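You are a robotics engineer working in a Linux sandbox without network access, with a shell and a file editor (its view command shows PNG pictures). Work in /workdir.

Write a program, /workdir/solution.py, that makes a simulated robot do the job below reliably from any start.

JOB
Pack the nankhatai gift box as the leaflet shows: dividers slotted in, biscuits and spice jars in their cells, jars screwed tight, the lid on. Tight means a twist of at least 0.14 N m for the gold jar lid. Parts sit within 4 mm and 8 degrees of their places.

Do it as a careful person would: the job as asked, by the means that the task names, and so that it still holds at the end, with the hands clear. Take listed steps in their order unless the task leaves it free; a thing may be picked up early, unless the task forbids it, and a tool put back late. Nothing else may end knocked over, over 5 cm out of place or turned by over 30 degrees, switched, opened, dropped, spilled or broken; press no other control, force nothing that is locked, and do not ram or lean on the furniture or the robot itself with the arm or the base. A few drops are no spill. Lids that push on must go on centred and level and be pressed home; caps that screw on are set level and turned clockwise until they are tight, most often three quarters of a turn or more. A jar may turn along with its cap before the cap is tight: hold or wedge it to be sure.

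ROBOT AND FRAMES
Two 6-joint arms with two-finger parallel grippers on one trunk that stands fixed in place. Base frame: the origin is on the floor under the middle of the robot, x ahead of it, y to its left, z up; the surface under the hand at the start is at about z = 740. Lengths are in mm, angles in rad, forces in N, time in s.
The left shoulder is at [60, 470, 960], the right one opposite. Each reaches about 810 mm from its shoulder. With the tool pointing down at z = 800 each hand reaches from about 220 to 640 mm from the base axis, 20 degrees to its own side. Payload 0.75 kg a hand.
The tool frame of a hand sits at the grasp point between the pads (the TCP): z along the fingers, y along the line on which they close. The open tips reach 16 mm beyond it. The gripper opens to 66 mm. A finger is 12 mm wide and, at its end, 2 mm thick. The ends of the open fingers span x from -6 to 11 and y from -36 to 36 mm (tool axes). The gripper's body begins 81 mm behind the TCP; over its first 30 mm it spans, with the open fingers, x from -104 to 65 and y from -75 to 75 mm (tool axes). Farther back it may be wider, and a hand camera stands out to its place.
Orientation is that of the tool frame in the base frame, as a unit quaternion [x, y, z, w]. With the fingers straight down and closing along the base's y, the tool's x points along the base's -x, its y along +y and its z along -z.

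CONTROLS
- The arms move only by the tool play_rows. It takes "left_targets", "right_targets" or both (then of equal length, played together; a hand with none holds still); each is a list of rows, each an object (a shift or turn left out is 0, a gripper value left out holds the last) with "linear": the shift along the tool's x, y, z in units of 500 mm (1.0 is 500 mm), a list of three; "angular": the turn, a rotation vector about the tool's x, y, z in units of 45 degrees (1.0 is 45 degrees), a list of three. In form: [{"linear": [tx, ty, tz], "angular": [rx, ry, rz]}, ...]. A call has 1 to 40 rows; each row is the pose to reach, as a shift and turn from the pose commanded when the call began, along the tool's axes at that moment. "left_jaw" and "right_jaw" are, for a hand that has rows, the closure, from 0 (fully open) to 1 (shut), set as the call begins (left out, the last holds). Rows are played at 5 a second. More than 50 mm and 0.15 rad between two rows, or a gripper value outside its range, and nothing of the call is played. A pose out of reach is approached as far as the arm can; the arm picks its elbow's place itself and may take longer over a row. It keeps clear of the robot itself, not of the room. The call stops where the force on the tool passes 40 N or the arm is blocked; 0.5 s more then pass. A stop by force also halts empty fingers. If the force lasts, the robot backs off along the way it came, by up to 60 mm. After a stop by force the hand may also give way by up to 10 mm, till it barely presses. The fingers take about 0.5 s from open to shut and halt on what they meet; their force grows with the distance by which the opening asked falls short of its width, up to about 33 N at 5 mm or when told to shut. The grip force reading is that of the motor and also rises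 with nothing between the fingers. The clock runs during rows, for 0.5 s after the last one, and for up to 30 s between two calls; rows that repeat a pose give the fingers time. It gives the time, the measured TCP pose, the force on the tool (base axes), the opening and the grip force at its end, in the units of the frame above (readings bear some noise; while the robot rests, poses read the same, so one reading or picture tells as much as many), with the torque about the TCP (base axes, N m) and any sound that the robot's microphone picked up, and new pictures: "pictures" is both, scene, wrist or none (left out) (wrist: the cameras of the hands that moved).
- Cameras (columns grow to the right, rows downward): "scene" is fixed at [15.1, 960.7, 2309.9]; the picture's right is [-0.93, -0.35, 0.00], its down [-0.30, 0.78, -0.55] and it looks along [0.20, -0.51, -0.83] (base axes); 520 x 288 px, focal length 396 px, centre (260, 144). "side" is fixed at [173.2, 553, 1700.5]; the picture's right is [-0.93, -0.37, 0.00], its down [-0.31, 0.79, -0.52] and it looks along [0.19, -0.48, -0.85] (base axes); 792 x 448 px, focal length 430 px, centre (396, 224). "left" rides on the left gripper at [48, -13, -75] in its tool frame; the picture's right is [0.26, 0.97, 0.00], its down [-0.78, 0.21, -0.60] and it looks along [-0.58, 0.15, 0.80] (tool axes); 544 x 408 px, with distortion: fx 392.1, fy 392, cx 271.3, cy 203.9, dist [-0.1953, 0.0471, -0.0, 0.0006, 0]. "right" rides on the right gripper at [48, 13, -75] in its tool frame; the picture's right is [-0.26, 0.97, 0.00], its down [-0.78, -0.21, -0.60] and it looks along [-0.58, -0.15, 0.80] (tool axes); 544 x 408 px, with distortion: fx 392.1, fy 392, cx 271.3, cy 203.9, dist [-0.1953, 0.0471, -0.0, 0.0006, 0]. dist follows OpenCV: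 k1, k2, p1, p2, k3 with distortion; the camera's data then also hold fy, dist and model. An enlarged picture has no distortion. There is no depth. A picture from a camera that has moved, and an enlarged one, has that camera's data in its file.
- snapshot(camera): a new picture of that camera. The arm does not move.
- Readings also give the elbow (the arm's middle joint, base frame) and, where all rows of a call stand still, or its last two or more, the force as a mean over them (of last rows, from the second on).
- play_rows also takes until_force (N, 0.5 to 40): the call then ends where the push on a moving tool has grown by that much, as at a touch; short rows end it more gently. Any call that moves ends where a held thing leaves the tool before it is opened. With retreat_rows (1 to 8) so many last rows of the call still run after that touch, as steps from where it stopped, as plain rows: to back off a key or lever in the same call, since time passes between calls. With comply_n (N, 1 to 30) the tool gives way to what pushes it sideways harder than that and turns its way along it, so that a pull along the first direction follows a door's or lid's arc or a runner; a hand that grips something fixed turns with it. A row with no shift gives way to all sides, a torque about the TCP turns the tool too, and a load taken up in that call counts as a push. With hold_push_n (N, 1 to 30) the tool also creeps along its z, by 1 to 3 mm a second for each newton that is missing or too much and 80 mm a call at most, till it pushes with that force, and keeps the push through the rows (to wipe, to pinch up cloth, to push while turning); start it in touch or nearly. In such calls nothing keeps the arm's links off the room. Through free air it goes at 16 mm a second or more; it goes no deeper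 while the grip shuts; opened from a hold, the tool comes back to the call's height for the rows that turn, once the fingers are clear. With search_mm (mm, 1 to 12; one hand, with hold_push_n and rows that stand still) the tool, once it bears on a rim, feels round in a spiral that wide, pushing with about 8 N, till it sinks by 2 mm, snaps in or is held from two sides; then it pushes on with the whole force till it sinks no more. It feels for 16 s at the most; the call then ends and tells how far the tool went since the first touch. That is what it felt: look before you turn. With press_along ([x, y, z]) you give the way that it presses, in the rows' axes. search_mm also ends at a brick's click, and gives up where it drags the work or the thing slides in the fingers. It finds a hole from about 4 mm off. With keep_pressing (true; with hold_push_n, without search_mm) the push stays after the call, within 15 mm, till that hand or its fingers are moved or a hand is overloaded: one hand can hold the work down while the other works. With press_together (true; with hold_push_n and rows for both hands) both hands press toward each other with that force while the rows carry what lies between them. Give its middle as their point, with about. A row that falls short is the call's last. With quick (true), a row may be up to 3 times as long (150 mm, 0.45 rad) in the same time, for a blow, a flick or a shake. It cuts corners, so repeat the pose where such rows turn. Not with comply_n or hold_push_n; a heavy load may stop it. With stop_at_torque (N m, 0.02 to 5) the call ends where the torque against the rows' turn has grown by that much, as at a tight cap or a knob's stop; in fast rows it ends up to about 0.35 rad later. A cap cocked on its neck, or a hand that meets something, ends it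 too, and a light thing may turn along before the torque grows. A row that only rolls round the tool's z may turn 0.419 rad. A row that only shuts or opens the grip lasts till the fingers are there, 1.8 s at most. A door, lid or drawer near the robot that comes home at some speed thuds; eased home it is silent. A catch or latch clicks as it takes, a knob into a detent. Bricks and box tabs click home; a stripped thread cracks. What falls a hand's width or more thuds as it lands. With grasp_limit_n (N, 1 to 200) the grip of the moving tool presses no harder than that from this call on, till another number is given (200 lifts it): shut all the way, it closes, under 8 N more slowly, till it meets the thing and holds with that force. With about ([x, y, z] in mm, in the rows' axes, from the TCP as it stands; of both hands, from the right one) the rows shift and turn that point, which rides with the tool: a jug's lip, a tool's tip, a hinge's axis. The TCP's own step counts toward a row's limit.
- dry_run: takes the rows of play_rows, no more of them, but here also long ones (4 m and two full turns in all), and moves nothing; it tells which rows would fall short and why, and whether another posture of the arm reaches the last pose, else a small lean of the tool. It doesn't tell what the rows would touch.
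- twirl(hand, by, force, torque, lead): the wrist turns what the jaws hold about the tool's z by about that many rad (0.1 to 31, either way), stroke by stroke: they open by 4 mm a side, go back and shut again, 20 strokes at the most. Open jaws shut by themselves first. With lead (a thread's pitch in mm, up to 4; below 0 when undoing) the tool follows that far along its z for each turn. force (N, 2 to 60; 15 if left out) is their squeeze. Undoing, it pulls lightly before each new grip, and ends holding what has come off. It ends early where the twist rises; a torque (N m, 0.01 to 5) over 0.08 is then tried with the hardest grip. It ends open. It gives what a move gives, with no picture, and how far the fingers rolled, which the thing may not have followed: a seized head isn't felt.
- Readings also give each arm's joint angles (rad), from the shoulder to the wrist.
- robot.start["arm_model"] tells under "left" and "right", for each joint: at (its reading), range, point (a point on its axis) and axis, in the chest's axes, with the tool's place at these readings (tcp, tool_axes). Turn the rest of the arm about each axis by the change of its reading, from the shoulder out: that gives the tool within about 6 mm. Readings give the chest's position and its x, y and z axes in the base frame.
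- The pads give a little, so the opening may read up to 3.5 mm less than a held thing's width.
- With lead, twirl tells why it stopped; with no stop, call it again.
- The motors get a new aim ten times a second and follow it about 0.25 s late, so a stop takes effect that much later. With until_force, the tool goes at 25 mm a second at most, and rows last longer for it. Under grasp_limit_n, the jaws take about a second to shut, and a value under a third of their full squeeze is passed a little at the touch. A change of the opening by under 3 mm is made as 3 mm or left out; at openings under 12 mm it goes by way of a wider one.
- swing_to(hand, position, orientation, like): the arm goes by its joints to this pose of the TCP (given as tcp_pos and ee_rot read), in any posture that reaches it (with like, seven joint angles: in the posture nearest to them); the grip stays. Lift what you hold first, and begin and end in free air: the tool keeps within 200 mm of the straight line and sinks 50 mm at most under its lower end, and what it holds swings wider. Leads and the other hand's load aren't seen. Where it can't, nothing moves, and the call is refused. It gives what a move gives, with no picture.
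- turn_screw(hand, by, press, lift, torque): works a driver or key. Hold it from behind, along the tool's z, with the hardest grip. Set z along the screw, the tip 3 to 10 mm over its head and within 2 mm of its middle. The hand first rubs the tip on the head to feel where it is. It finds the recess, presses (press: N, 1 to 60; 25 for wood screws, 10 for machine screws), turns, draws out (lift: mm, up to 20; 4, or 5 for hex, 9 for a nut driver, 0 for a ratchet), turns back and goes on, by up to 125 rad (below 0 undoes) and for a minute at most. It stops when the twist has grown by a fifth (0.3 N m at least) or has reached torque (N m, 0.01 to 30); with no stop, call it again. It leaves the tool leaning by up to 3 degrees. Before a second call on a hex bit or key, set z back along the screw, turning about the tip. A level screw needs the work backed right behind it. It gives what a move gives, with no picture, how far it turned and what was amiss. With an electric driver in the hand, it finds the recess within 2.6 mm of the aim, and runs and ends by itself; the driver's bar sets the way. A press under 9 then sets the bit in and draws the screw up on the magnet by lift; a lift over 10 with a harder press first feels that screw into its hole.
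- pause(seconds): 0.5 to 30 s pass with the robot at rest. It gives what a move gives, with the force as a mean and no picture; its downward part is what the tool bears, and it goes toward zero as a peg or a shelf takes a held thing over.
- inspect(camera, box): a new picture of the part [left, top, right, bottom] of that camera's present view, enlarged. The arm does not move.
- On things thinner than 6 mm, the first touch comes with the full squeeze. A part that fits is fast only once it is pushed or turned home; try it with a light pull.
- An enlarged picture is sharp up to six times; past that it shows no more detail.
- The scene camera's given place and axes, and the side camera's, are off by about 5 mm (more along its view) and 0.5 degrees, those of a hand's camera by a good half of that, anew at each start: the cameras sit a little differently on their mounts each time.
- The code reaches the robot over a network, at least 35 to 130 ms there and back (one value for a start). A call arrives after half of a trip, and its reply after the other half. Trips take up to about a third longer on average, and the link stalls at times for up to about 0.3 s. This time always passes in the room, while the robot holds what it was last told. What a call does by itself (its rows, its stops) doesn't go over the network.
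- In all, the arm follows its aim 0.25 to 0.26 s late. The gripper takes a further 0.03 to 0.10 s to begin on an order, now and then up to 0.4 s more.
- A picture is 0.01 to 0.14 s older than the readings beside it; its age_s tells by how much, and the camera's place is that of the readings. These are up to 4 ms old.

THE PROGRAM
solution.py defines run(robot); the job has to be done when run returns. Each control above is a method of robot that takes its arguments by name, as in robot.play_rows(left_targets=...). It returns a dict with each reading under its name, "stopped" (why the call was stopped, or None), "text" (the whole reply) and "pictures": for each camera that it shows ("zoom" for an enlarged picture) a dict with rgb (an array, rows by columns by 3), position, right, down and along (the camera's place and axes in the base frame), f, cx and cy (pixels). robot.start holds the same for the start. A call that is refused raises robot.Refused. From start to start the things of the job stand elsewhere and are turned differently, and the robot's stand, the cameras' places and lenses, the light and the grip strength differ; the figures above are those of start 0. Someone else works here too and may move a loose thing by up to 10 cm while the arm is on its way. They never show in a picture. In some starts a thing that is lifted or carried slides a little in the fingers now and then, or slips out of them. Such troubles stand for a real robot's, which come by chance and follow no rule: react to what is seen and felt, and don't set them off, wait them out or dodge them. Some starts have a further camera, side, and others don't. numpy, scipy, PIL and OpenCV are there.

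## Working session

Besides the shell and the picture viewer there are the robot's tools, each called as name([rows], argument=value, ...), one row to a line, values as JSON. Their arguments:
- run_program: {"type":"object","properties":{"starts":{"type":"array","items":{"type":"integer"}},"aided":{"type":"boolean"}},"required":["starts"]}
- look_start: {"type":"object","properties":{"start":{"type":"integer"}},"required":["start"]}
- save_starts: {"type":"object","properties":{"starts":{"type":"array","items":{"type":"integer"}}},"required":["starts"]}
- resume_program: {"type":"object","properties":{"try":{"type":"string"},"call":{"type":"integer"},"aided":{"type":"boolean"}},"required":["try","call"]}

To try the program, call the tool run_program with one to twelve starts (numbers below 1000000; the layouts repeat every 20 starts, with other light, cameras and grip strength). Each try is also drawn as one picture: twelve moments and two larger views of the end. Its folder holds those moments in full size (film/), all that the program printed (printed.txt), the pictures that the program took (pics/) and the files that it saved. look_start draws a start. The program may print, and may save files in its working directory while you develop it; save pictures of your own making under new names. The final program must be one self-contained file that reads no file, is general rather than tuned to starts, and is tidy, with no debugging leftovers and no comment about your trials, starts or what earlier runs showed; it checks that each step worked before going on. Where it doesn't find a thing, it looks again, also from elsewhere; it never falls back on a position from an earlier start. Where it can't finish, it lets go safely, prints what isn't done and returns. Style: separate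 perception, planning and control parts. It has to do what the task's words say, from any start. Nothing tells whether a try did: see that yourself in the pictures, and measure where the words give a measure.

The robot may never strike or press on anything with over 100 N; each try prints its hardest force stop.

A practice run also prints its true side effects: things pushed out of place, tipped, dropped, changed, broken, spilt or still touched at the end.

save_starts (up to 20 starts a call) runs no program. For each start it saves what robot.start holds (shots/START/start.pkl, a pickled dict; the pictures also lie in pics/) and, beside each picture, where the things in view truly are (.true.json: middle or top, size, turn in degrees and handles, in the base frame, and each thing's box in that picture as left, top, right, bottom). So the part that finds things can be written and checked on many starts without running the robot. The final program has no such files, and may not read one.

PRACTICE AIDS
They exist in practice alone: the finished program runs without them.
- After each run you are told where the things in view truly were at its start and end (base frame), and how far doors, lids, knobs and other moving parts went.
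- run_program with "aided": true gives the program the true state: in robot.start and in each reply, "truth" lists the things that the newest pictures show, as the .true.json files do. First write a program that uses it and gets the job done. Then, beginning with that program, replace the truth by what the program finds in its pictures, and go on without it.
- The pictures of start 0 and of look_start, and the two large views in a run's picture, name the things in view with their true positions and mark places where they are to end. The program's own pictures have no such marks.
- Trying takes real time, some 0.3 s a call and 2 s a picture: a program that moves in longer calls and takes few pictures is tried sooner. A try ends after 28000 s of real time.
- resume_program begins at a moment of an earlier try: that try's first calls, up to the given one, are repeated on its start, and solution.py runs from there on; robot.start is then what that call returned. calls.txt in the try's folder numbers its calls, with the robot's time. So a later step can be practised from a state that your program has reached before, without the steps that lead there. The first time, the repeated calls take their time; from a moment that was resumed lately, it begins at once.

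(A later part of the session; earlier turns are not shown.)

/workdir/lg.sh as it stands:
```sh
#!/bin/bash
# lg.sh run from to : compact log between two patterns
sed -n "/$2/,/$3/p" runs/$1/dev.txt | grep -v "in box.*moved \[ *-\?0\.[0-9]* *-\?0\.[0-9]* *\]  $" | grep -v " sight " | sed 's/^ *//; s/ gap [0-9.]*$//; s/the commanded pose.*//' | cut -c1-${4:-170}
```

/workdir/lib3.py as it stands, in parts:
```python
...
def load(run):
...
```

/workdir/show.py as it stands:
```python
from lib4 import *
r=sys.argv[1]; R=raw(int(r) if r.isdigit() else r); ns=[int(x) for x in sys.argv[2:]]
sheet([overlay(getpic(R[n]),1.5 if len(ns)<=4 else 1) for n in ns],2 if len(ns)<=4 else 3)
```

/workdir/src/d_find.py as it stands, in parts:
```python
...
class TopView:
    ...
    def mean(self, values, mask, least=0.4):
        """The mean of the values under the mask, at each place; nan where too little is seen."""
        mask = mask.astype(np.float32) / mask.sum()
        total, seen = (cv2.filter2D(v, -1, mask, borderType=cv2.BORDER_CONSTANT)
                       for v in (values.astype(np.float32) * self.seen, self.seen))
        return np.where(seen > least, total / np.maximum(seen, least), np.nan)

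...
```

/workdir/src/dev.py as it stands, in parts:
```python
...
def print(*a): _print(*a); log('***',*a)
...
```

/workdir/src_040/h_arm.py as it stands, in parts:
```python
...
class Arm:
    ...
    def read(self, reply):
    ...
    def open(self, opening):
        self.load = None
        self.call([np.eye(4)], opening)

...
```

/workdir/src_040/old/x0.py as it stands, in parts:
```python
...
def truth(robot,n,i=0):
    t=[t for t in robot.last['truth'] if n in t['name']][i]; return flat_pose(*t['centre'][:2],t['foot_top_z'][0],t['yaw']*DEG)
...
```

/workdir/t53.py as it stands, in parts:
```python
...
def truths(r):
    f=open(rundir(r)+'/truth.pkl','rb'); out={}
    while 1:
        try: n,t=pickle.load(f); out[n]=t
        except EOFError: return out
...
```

```bash
cd /workdir; python3 show.py 046_start217 93 96 97 98 104 110 111 113 131; cat t53.py; python3 - <<'EOF'
import pickle
f=open('/workdir/runs/046_start217/truth.pkl','rb')
while 1:
    try: n,t=pickle.load(f)
    except EOFError: break
    if 92<=n<=114 or n in(130,131,145):
        print(n,[(x['name'][:14],x['centre'],x.get('tilt')) for x in t if 'saffron' in x['name'] or 'jar lid' in x['name']])
EOF
```

```text
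from lib4 import *
def truths(r):
    f=open(rundir(r)+'/truth.pkl','rb'); out={}
    while 1:
        try: n,t=pickle.load(f); out[n]=t
        except EOFError: return out
def inbox(tr,name):
    b=next((x for x in tr if x['name']=='gift box'),None)
    if b is None: return []
    B=flat_pose(*b['centre'][:2],TABLE,b['yaw']*DEG); out=[]
    for x in tr:
        if name in x['name']:
            p=apply(inverse(B),x['centre'])
            if abs(p[:2]).max()<100: out.append((p,wrapped(x['yaw']-b['yaw'],90),x['tilt']))
    return out
def cell(p): return p[:2]-np.round(p[:2]/[62.5,57.5])*[62.5,57.5]
if __name__=='__main__':
  for r in sys.argv[1:]:
    T=truths(r); R=raw(r); print('==',r); last=None
    for n,v in R.items():
        if v[1].endswith('check_box/find_box') and n in T:
            s=' '.join('%s%s%+d'%(k[0],np.round(cell(p)).astype(int).tolist(),y) for k in ('saffron','pistachio','clove') for p,y,t in inbox(T[n],k)).replace(' ','').replace('p',' p').replace('c',' c')
            if s!=last: print(n,v[1][:8],s)
            last=s
92 [('square saffron', [430.0, -41.0, 768.0], 0), ('gold jar lid', [369.0, -56.0, 790.0], 0)]
93 [('square saffron', [430.0, -41.0, 768.0], 0), ('gold jar lid', [369.0, -56.0, 790.0], 0)]
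94 [('square saffron', [430.0, -41.0, 768.0], 0), ('gold jar lid', [369.0, -56.0, 790.0], 0)]
95 [('square saffron', [430.0, -41.0, 768.0], 0), ('gold jar lid', [369.0, -56.0, 790.0], 0)]
96 [('square saffron', [430.0, -41.0, 768.0], 0), ('gold jar lid', [369.0, -56.0, 790.0], 0)]
97 [('square saffron', [309.0, 449.0, 962.0], 21), ('gold jar lid', [369.0, -56.0, 790.0], 0)]
98 [('square saffron', [426.0, -40.0, 789.0], 1), ('gold jar lid', [369.0, -56.0, 790.0], 0)]
99 [('square saffron', [310.0, 452.0, 965.0], 26), ('gold jar lid', [369.0, -54.0, 790.0], 0)]
100 [('square saffron', [421.0, -36.0, 791.0], 9), ('gold jar lid', [369.0, -54.0, 790.0], 0)]
101 [('square saffron', [318.0, 451.0, 972.0], 49), ('gold jar lid', [365.0, -46.0, 790.0], 0)]
102 [('square saffron', [417.0, -27.0, 796.0], 32), ('gold jar lid', [365.0, -46.0, 790.0], 0)]
103 [('square saffron', [319.0, 452.0, 971.0], 49), ('gold jar lid', [365.0, -46.0, 790.0], 0)]
104 [('square saffron', [415.0, -20.0, 797.0], 32), ('gold jar lid', [365.0, -46.0, 790.0], 0)]
105 [('square saffron', [319.0, 450.0, 976.0], 52), ('gold jar lid', [364.0, -45.0, 790.0], 0)]
106 [('square saffron', [411.0, -16.0, 795.0], 35), ('gold jar lid', [364.0, -45.0, 790.0], 0)]
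107 [('square saffron', [317.0, 450.0, 972.0], 52), ('gold jar lid', [363.0, -44.0, 790.0], 0)]
108 [('square saffron', [414.0, -15.0, 798.0], 35), ('gold jar lid', [363.0, -44.0, 790.0], 0)]
109 [('square saffron', [319.0, 451.0, 975.0], 52), ('gold jar lid', [361.0, -42.0, 790.0], 0)]
110 [('square saffron', [399.0, 113.0, 771.0], 90), ('gold jar lid', [361.0, -42.0, 790.0], 0)]
111 [('square saffron', [399.0, 113.0, 771.0], 90), ('gold jar lid', [361.0, -42.0, 790.0], 0)]
112 [('square saffron', [399.0, 113.0, 771.0], 90), ('gold jar lid', [361.0, -42.0, 790.0], 0)]
113 [('square saffron', [399.0, 113.0, 771.0], 90), ('gold jar lid', [361.0, -42.0, 790.0], 0)]
114 [('square saffron', [399.0, 113.0, 771.0], 90), ('gold jar lid', [361.0, -42.0, 790.0], 0)]
130 [('square saffron', [399.0, 113.0, 771.0], 90), ('gold jar lid', [361.0, -42.0, 790.0], 0)]
131 [('square saffron', [399.0, 113.0, 771.0], 90), ('gold jar lid', [361.0, -42.0, 790.0], 0)]
145 [('square saffron', [399.0, 113.0, 771.0], 90), ('gold jar lid', [361.0, -42.0, 790.0], 0)]
```

View /workdir/v/o.png

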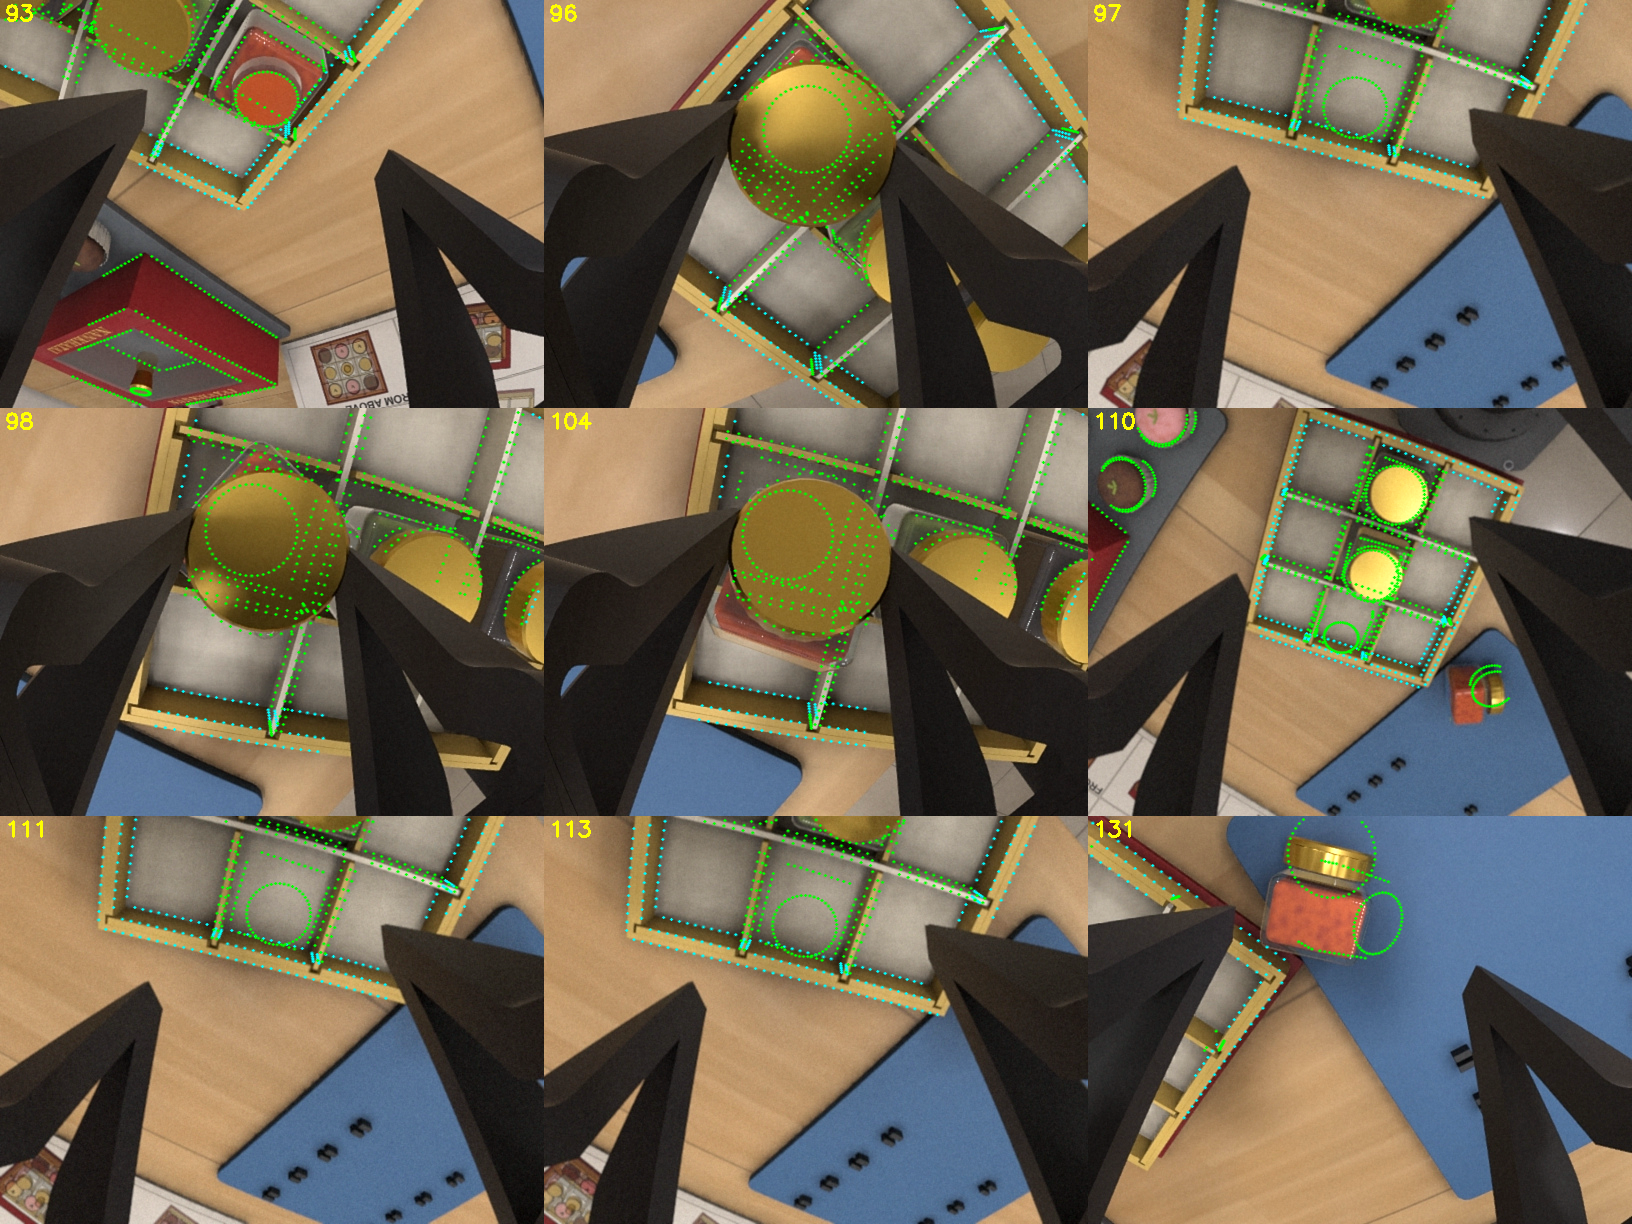

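```bash
cd /workdir; cat > t80.py <<'EOF'
import re,glob,sys
import numpy as np
hs=[]
for r in sorted(glob.glob('runs/0[34]*_start*')):
    try: L=open(r+'/dev.txt').read().split('\n')
    except: continue
    if int(r[5:8])<36: continue
    cur=None
    for i,l in enumerate(L):
        if l.startswith('STEP'): cur=l; seq=[]
        if cur and 'lid on the' in cur:
            if ' held ' in l: held=l[l.index('['):]; 
            m=re.match(r'\s+p\d+ box \S+ \S+ \[(.*?)\]',l)
            if m: bz=float(m[1].split()[2])
            m=re.match(r'\s+lower (\S+) \[(.*)\]',l)
            if m:
                h=float(m[1]); hs.append((h,bz))
                if h>1.6:
                    nxt=[x.strip()[:70] for x in L[i+1:i+6] if 'in box' in x and 'jar' in x or '***' in x]
                    print(r[5:],cur[:24],h,'boxz',bz,'held',held,[n for n in nxt if 'caught' not in n][:1])
hs=np.array(hs); ok=np.isfinite(hs[:,0]); print(len(hs),np.histogram(hs[ok,0],np.arange(-5,9,1)))
print(np.histogram(hs[ok,0]-hs[ok,1],np.arange(-5,9,1)))
k=ok&(hs[:,0]<2.5); print(np.corrcoef(hs[k].T),hs[k,0].std(),(hs[k,0]-hs[k,1]).std(),hs[k,0].mean())
EOF
python3 t80.py
```

```text
038_start124 STEP 9 lid on the clove  1.9 boxz -0.3 held [0.5 0.0 -0.4 -0.0 -0.0 -0.0]  ['p96 in box saffron jar 67/79 [-0.1 -0.1 -0.0 0.0 -0.0 -0.5] moved [ 0.']
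040_start165 STEP 7 lid on the saffro 1.8 boxz -0.9 held [-0.1 -0.1 -0.0 -0.0 -0.0 -0.0]  ['p95 in box pistachio jar 49/81 [-0.6 -1.7 0.0 -0.0 0.0 -2.0] moved [-0']
040_start173 STEP 8 lid on the pistac 2.4 boxz 0.0 held [0.9 0.2 0.2 0.0 0.0 0.0]  ['p82 in box pistachio jar 17/78 [-2.4 1.4 0.1 0.0 -0.0 -0.3] moved [0.6']
046_start201 STEP 7 lid on the saffro 3.1 boxz -0.2 held [0.0 -0.0 -0.3 0.0 -0.0 -0.0]  ['p94 in box saffron jar 57/89 [-0.3 -1.2 0.1 0.0 0.0 -2.1] moved [-1.5 ']
046_start201 STEP 8 lid on the pistac 2.0 boxz 0.5 held [-0.4 -0.0 -1.8 0.3 -1.0 -0.0]  ['p102 in box pistachio jar 20/92 [-0.5 0.1 0.0 0.0 0.0 -0.2] moved [0.2']
046_start201 STEP 8 lid on the pistac 1.8 boxz 0.5 held [-0.0 -0.0 -0.0 -0.0 0.0 0.0]  ['p105 in box saffron jar 47/66 [-6.4 -3.4 0.1 0.0 0.0 -2.0] moved [-0.9']
046_start207 STEP 9 lid on the clove  1.7 boxz 0.1 held [0.0 -0.0 -0.1 -0.0 -0.0 -0.0]  ['p95 in box pistachio jar 58/74 [-1.3 -1.6 0.0 0.0 -0.0 -6.4] moved [0.']
046_start211 STEP 7 lid on the saffro 5.7 boxz 0.4 held [-0.1 0.5 -0.3 0.0 -0.0 0.0]  ['p82 in box saffron jar 62/78 [0.7 -2.3 0.0 0.0 -0.0 -2.2] moved [ 0.4 ']
046_start217 STEP 8 lid on the pistac 4.9 boxz 0.4 held [-0.4 -0.2 -0.7 -0.0 -0.0 -0.0]  ['p87 in box pistachio jar 65/92 [-0.3 -0.6 0.0 -0.0 0.0 4.0] moved [-0.']
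046_start217 STEP 7 lid on the saffro 3.2 boxz 0.4 held [0.4 -0.2 -2.6 -0.0 -1.5 -0.0]  ['p97 in box saffron jar 24/88 [1.0 -2.4 0.0 0.0 0.0 -0.3] moved [-2.3  ']
046_start217 STEP 7 lid on the saffro 3.2 boxz 1.7 held [-0.2 -0.4 2.2 0.0 2.9 0.0]  ['p99 in box saffron jar 26/88 [1.0 -1.1 0.0 0.0 0.0 -1.2] moved [-1.8  ']
046_start217 STEP 7 lid on the saffro 4.4 boxz 0.6 held [-0.3 0.0 -0.4 -0.0 -0.0 -0.0]  ['p101 in box saffron jar 19/88 [2.8 0.8 0.0 0.0 0.0 0.0] moved [-2.9 -0']
046_start217 STEP 7 lid on the saffro 6.8 boxz -0.0 held [0.0 0.0 0.0 0.0 0.0 0.0] BAD ['p105 in box saffron jar 24/88 [1.0 -1.9 0.0 0.0 0.0 -0.5] moved [-2.1 ']
046_start217 STEP 7 lid on the saffro 7.9 boxz 0.0 held [-0.3 0.3 0.0 0.0 0.0 0.0]  ['p107 in box saffron jar 26/88 [0.8 -2.2 0.0 0.0 0.0 -0.5] moved [-2.  ']
046_start217 STEP 7 lid on the saffro 5.9 boxz -0.0 held [0.0 0.0 0.0 0.0 0.0 0.0] BAD ['p109 in box saffron jar 23/88 [2.8 2.3 0.0 0.0 0.0 0.5] moved [-2.3 -2']
119 (array([ 0,  0,  2,  0, 25, 62, 19,  2,  3,  2,  2,  1,  1]), array([-5, -4, -3, -2, -1,  0,  1,  2,  3,  4,  5,  6,  7,  8]))
(array([ 0,  0,  2,  2, 34, 53, 15,  6,  2,  1,  2,  1,  1]), array([-5, -4, -3, -2, -1,  0,  1,  2,  3,  4,  5,  6,  7,  8]))
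[[1.         0.07328515]
 [0.07328515 1.        ]] 0.7441340854913734 0.8416119912416011 0.309090909090909
```

```bash
cd /workdir; for r in 200 204; do echo == $r; grep -n "isn't seen clearly" -B22 -A14 runs/046_start$r/dev.txt | grep -v "in box" | cut -d- -f2- | sed 's/^ *//' | cut -c1-130; done
```

```text
== 200
move c626 [1.3 -0.0 4.0 -0.0 -0.3 0.1] e1.07 tilt 6 gap 47.5
move c627 [0.5 -0.1 2.7 0.0 0.1 0.5] e1.07 tilt 6 gap 47.5
lower 11.7 [0.4 -0.1 11.7 0.0 0.1 0.5]
p134 box 335/459 w0.69 [-0.4 -0.3 0.1 -0.0 0.0 0.1] 
p135 box 236/275 w0.78 [0.1 0.1 0.1 0.0 -0.0 -0.1] 
STEP 14 rose biscuit in its place call 634 t 1084 real 2599
locate right rose biscuit [ 285.3 -154.9  748.8]
p136 resting 90/96 [-0.3 -0.6 0.0 0.0 -0.0 -0.0] z 748.7
p137 resting 140/169 [-0.1 -0.8 0.8 8.0 -0.0 -1.0] z 749.7
p137 refit rose biscuit 57/77 [0.6 0.2 -0.3 -0.5 -0.9 -0.1] 
p138 resting 145/182 [0.0 0.3 -0.3 -0.0 -0.0 0.0] z 748.9
p138 refit rose biscuit 59/86 [0.4 -0.3 0.3 -0.1 0.0 -0.0] 
p139 resting 148/179 [-0.9 -0.4 -0.2 7.2 -2.0 -0.3] z 749.2
p139 refit rose biscuit 58/84 [0.4 0.2 -0.4 -0.6 -0.5 -0.1] 
480:*** Trouble: the rose biscuit isn't seen clearly.
p140 box 328/462 w0.68 [-0.4 0.1 0.1 -0.0 0.0 0.2] 
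p141 box 328/403 w0.77 [0.3 0.0 -0.1 0.0 -0.0 -0.1] 
STEP 14 rose biscuit in its place call 651 t 1114 real 2646
locate right rose biscuit [ 287.1 -151.6  748.9]
p142 resting 95/96 [0.1 0.4 -0.0 0.0 -0.0 0.0] z 748.6
== 204
move c589 [-0.3 0.2 -1.6 -0.1 0.1 0.0] e0.92 tilt 6 gap 47.5
move c590 [-0.2 0.7 2.2 -0.1 0.0 -0.2] e0.92 tilt 6 gap 47.5
move c591 [-0.3 -0.0 1.1 -0.1 0.0 -0.2] e0.93 tilt 6 gap 47.5
lower 10.1 [-0.3 -0.1 10.1 -0.1 0.0 -0.2]
p119 box 336/471 w0.67 [-0.3 0.1 0.2 -0.2 -0.0 -0.1] 
p120 box 194/238 w0.75 [0.5 0.3 -0.5 -0.0 -0.2 0.1] 
STEP 14 rose biscuit in its place call 598 t 1044 real 2357
locate right rose biscuit [ 383.3 -188.7  746.1]
p121 resting 94/96 [0.9 -0.4 2.1 0.0 -0.0 -0.8] z 747.3
p122 resting 158/177 [-1.4 0.1 -0.9 -0.6 -15.3 -1.2] z 747.2
p122 refit rose biscuit 63/80 [-0.1 -0.3 0.1 -0.7 0.2 -0.2] 
p123 resting 148/175 [0.8 -0.2 -0.3 1.6 -7.7 1.2] z 746.4
p123 refit rose biscuit 50/81 [-0.0 0.2 0.1 0.6 -0.3 0.1] 
p124 resting 187/192 [-0.8 0.0 0.0 2.4 -15.6 -2.2] z 747.2
p124 refit rose biscuit 94/96 [-0.0 0.0 0.3 0.0 -0.4 -0.0] 
433:*** Trouble: the rose biscuit isn't seen clearly.
p125 box 344/482 w0.66 [-0.4 -0.7 0.3 -0.2 -0.0 -0.1] 
STEP 14 rose biscuit in its place call 613 t 1073 real 2409
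locate right rose biscuit [ 382.6 -186.6  747.5]
p126 resting 94/96 [2.0 0.1 0.7 0.0 -0.0 1.0] z 747.2
p127 resting 157/174 [-1.4 0.2 -0.6 -1.1 -14.3 2.1] z 747.4
p127 refit rose biscuit 59/76 [-0.0 0.1 0.2 0.1 -0.5 0.0] 
p128 resting 174/192 [-0.1 -0.2 -0.8 -0.3 -17.7 -1.3] z 747.0
```

```bash
cd /workdir; grep -n "STEP\|\*\*\*" runs/046_start211/dev.txt | cut -c1-110 | tail -32; ./lg.sh 046_start211 "The rose biscuit isn't in its place" "held thing left" | cut -c1-130 | head -70
```

```text
164:STEP 7 lid on the saffron jar call 238 t 510 real 1228
174:*** Trouble: the jar lid is no longer where it was.
180:STEP 7 lid on the saffron jar call 257 t 538 real 1284
198:*** The jar lid has caught on something.
215:STEP 8 lid on the pistachio jar call 294 t 606 real 1444
240:STEP 9 lid on the clove jar call 319 t 642 real 1519
261:STEP 11 pistachio jar screwed tight call 340 t 679 real 1595
278:STEP 10 saffron jar screwed tight call 384 t 759 real 1787
280:*** Trouble: the lid of the saffron jar isn't where it was.
285:STEP 10 saffron jar screwed tight call 393 t 778 real 1813
305:STEP 12 clove jar screwed tight call 443 t 863 real 2010
333:STEP 13 cocoa biscuit in its place call 500 t 970 real 2251
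361:STEP 17 rose biscuit in its place call 529 t 1015 real 2334
395:STEP 16 cardamom biscuit in its place call 565 t 1085 real 2461
420:*** The rose biscuit isn't in its place.
425:STEP 14 rose biscuit in its place call 592 t 1125 real 2531
448:STEP 17 rose biscuit in its place call 613 t 1166 real 2598
457:*** Trouble: the rose biscuit isn't seen clearly.
465:STEP 17 rose biscuit in its place call 630 t 1208 real 2659
474:*** Trouble: the rose biscuit isn't seen clearly.
482:STEP 17 rose biscuit in its place call 647 t 1250 real 2724
491:*** Trouble: the rose biscuit isn't seen clearly.
499:STEP 17 rose biscuit in its place call 664 t 1290 real 2786
508:*** Trouble: stopped in row 5 (right hand): the held thing left the tool; the commanded pose is now the me
516:STEP 17 rose biscuit in its place call 681 t 1326 real 2838
540:STEP 18 cocoa biscuit in its place call 702 t 1364 real 2899
569:STEP 15 cardamom biscuit in its place call 726 t 1402 real 2960
583:*** The saffron jar isn't in its place.
590:STEP 4 saffron jar in its place call 744 t 1446 real 3045
611:STEP 15 cardamom biscuit in its place call 759 t 1466 real 3077
638:STEP 19 box lid in its place call 782 t 1502 real 3126
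677:*** The box is packed and closed.
*** The rose biscuit isn't in its place.
p129 box 334/420 w0.74 [0.2 -0.4 -0.2 0.1 0.1 -0.0] 
p129 in box pistachio jar 66/97 [-0.5 0.8 0.0 -0.0 0.0 1.4] moved [ 1.2 -0.4]  
STEP 14 rose biscuit in its place call 592 t 1125 real 2531
locate left rose biscuit [325.1  24.8 746.3]
p130 resting 75/96 [0.9 -0.9 -0.5 -0.0 -0.0 -0.0] z 745.8
p131 box 226/266 w0.81 [1.0 -0.8 -0.5 0.2 0.0 0.0] 
p131 refit rose biscuit 55/89 [-0.9 0.5 0.5 -0.2 0.0 0.0] 
move c598 [0.1 -0.5 3.4 -0.2 -0.3 0.0] e1.18 tilt 6
move c599 [-1.2 0.0 -0.4 -0.0 0.3 -0.1] e1.18 tilt 6
shut c600 41.5 [0.1 0.6 -1.3 0.1 0.1 -0.1]
move c601 [-0.2 1.0 -5.0 0.4 0.2 -0.2] e1.17 tilt 6
p132 held 36/53 43/64 43/65 43/64 [0.5 0.3 -0.1 0.0 -0.0 0.0] 
p132 box 176/193 w0.85 [-1.0 0.9 -0.2 -0.3 -0.1 -0.1] 
move c604 [0.4 0.0 -0.2 -0.1 -0.1 -0.2] e1.66 tilt 6
move c605 [0.3 0.5 0.4 0.1 -0.1 -0.3] e1.66 tilt 6
move c606 [0.5 -0.1 0.3 -0.1 -0.2 -0.2] e1.67 tilt 6
lower 0.3 [0.6 -0.1 0.3 -0.1 -0.2 -0.2]
p133 box 385/527 w0.70 [-0.4 -0.6 0.4 -0.2 0.2 0.0] 
p134 box 320/381 w0.78 [0.4 0.9 0.4 -0.3 0.0 -0.1] 
p134 in box cardamom biscuit 35/68 [-0.7 -2.2 0.0 0.0 -0.0 0.1] moved [ 0.1 -2.5]  
p134 in box pistachio jar 62/82 [-1.8 -0.1 0.0 -0.0 0.0 2.0] moved [-1.2 -0.9]  
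STEP 17 rose biscuit in its place call 613 t 1166 real 2598
locate right rose biscuit [296.3 -70.4 749. ]
p135 resting 89/96 [-0.1 -0.0 -0.5 -0.0 -0.0 0.0] z 748.5
p136 resting 143/182 [-0.3 -0.7 0.4 6.7 -2.6 -0.0] z 749.1
p136 refit rose biscuit 60/86 [0.1 -0.0 0.2 0.0 -0.2 -0.0] 
p137 resting 145/182 [0.1 0.8 -0.4 -0.0 0.0 0.0] z 748.6
p137 refit rose biscuit 60/86 [-0.1 0.3 0.3 -0.1 -0.1 0.0] 
p138 resting 145/178 [-0.0 -1.0 -0.3 5.4 -2.7 0.0] z 748.8
p138 refit rose biscuit 59/84 [0.1 -0.1 0.2 -0.0 -0.2 -0.0] 
*** Trouble: the rose biscuit isn't seen clearly.
p139 box 382/523 w0.69 [-0.6 -0.8 0.5 -0.2 0.2 0.0] 
STEP 17 rose biscuit in its place call 630 t 1208 real 2659
locate right rose biscuit [297.2 -68.8 749. ]
p140 resting 84/96 [0.1 0.5 -0.2 0.0 -0.0 0.1] z 748.7
p141 resting 137/176 [-0.2 -0.5 0.3 4.4 -2.4 -0.0] z 749.0
p141 refit rose biscuit 58/83 [0.4 0.2 0.0 0.4 -0.1 0.0] 
p142 resting 145/184 [-0.2 0.8 -0.1 -3.4 -1.1 0.6] z 748.9
p142 refit rose biscuit 59/88 [0.1 0.1 0.3 -0.3 -0.2 0.0] 
p143 resting 141/183 [-0.3 -1.2 -0.2 6.9 -4.1 0.8] z 749.2
p143 refit rose biscuit 58/94 [0.1 0.2 0.1 0.4 -0.1 0.0] 
*** Trouble: the rose biscuit isn't seen clearly.
p144 box 381/517 w0.71 [0.3 0.1 0.4 -0.2 0.2 -0.0] 
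STEP 17 rose biscuit in its place call 647 t 1250 real 2724
locate right rose biscuit [297.5 -68.1 749.4]
p145 resting 88/96 [0.4 0.4 -0.2 0.0 -0.0 -0.0] z 748.9
p146 resting 146/181 [-0.3 -0.9 0.2 9.4 -2.2 -0.3] z 749.5
p146 refit rose biscuit 58/87 [0.3 0.1 -0.3 -0.5 -0.4 -0.1] 
p147 resting 155/184 [-0.1 0.5 0.2 0.0 0.0 -0.0] z 749.1
p147 refit rose biscuit 64/88 [-0.2 0.0 -0.5 0.1 -0.0 0.0] 
p148 resting 141/181 [0.3 -0.7 0.6 7.0 -2.5 -0.4] z 749.5
p148 refit rose biscuit 57/85 [0.2 0.0 -0.0 -0.2 -0.2 -0.0] 
*** Trouble: the rose biscuit isn't seen clearly.
p149 box 376/521 w0.69 [-0.3 -0.3 0.6 -0.2 0.3 0.1] 
STEP 17 rose biscuit in its place call 664 t 1290 real 2786
locate right rose biscuit [297.2 -68.5 749.4]
p150 resting 87/96 [-0.1 0.8 -0.4 -0.0 -0.0 0.0] z 748.8
p151 resting 129/166 [0.1 -0.0 0.0 0.0 -0.0 -0.0] z 748.8
p151 refit rose biscuit 45/70 [0.3 0.1 0.2 0.1 -0.1 -0.0] 
move c670 [0.7 -0.3 1.5 0.2 -0.2 -0.6] e1.68 tilt 6
move c671 [-1.2 -1.6 -1.4 -0.3 0.1 -0.2] e1.68 tilt 6
shut c672 48.0 [-0.7 0.6 -0.7 0.0 0.1 0.8]
!! 673 stopped in row 5 (right hand): the held thing left the tool; 
```

```bash
cd /workdir; python3 show.py 046_start211 135 136 137 151 152 153; python3 - <<'EOF'
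from t53 import *
for r,ns in (('046_start211',(127,128,129,135,151,152,153,154,155,156)),('046_start200',(136,139,142)),('046_start204',(121,124,128))):
    T=truths(r)
    for n in ns: print(r,n,[(x['centre'],x['tilt']) for x in T[n] if 'rose' in x['name']])
EOF
./lg.sh 046_start211 "held thing left" "STEP 18" | cut -c1-130 | head -30
```

```text
046_start211 127 [([291.0, -70.0, 764.0], 0), ([320.0, 25.0, 762.0], 0)]
046_start211 128 [([291.0, -70.0, 764.0], 0), ([320.0, 25.0, 762.0], 0)]
046_start211 129 [([291.0, -70.0, 764.0], 0), ([320.0, 25.0, 762.0], 0)]
046_start211 135 [([291.0, -70.0, 764.0], 0), ([317.0, 138.0, 762.0], 0)]
046_start211 151 [([291.0, -70.0, 764.0], 0), ([317.0, 138.0, 762.0], 0)]
046_start211 152 [([291.0, -70.0, 764.0], 0), ([317.0, 138.0, 762.0], 0)]
046_start211 153 [([291.0, -70.0, 764.0], 0), ([317.0, 138.0, 762.0], 0)]
046_start211 154 [([291.0, -70.0, 764.0], 0), ([317.0, 138.0, 762.0], 0)]
046_start211 155 [([321.0, 24.0, 803.0], 1), ([317.0, 138.0, 762.0], 0)]
046_start211 156 [([319.0, 23.0, 762.0], 0), ([317.0, 138.0, 762.0], 0)]
046_start200 136 [([288.0, -155.0, 764.0], 0), ([346.0, -76.0, 762.0], 0)]
046_start200 139 [([288.0, -155.0, 764.0], 0), ([346.0, -76.0, 762.0], 0)]
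046_start200 142 [([288.0, -155.0, 764.0], 0), ([346.0, -76.0, 762.0], 0)]
046_start204 121 [([379.0, -190.0, 762.0], 19), ([353.0, -33.0, 762.0], 0)]
046_start204 124 [([379.0, -190.0, 762.0], 19), ([353.0, -33.0, 762.0], 0)]
046_start204 128 [([379.0, -190.0, 762.0], 19), ([353.0, -33.0, 762.0], 0)]
!! 673 stopped in row 5 (right hand): the held thing left the tool; 
*** Trouble: stopped in row 5 (right hand): the held thing left the tool; 
p152 box 380/519 w0.70 [0.2 -0.4 0.6 -0.2 0.2 -0.1] 
STEP 17 rose biscuit in its place call 681 t 1326 real 2838
locate right rose biscuit [296.2 -67.8 749.1]
p153 resting 89/96 [-0.4 -3.2 -0.4 0.0 -0.0 -0.0] z 748.7
p154 resting 129/165 [0.1 -0.0 0.2 0.0 -0.0 -0.0] z 748.9
p154 refit rose biscuit 45/71 [0.3 0.2 0.3 0.1 -0.1 0.0] 
move c687 [0.6 -0.6 2.2 0.5 -0.2 -0.2] e1.68 tilt 6
move c688 [-0.8 -1.0 -1.4 -0.3 0.2 0.1] e1.68 tilt 6
shut c689 48.0 [-0.2 0.3 -1.2 -0.0 -0.0 0.3]
move c690 [-1.1 -1.2 -3.4 -0.4 0.3 -0.0] e1.68 tilt 6
p155 held 28/51 24/47 24/47 25/48 [0.0 -0.1 -0.0 0.0 -0.0 -0.0] 
p155 box 171/216 w0.76 [0.3 1.1 0.3 -0.0 0.4 0.0] 
move c693 [-0.5 -0.6 -0.6 0.1 -0.0 0.1] e1.05 tilt 6
move c694 [-0.6 -0.9 -0.6 -0.5 0.3 0.0] e1.04 tilt 6
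move c695 [-0.2 -0.0 1.4 -0.2 0.1 -0.0] e1.04 tilt 6
lower 10.4 [-0.2 -0.1 10.4 -0.2 0.1 -0.0]
p156 box 381/479 w0.71 [-0.3 0.4 -0.1 0.1 0.2 0.2] 
p157 box 355/415 w0.82 [0.2 -0.4 0.1 0.2 0.1 0.1] 
p157 in box cardamom biscuit 71/96 [-1.0 0.6 -0.0 -0.0 0.0 0.1] moved [-0.8  2.2]  
STEP 18 cocoa biscuit in its place call 702 t 1364 real 2899
```

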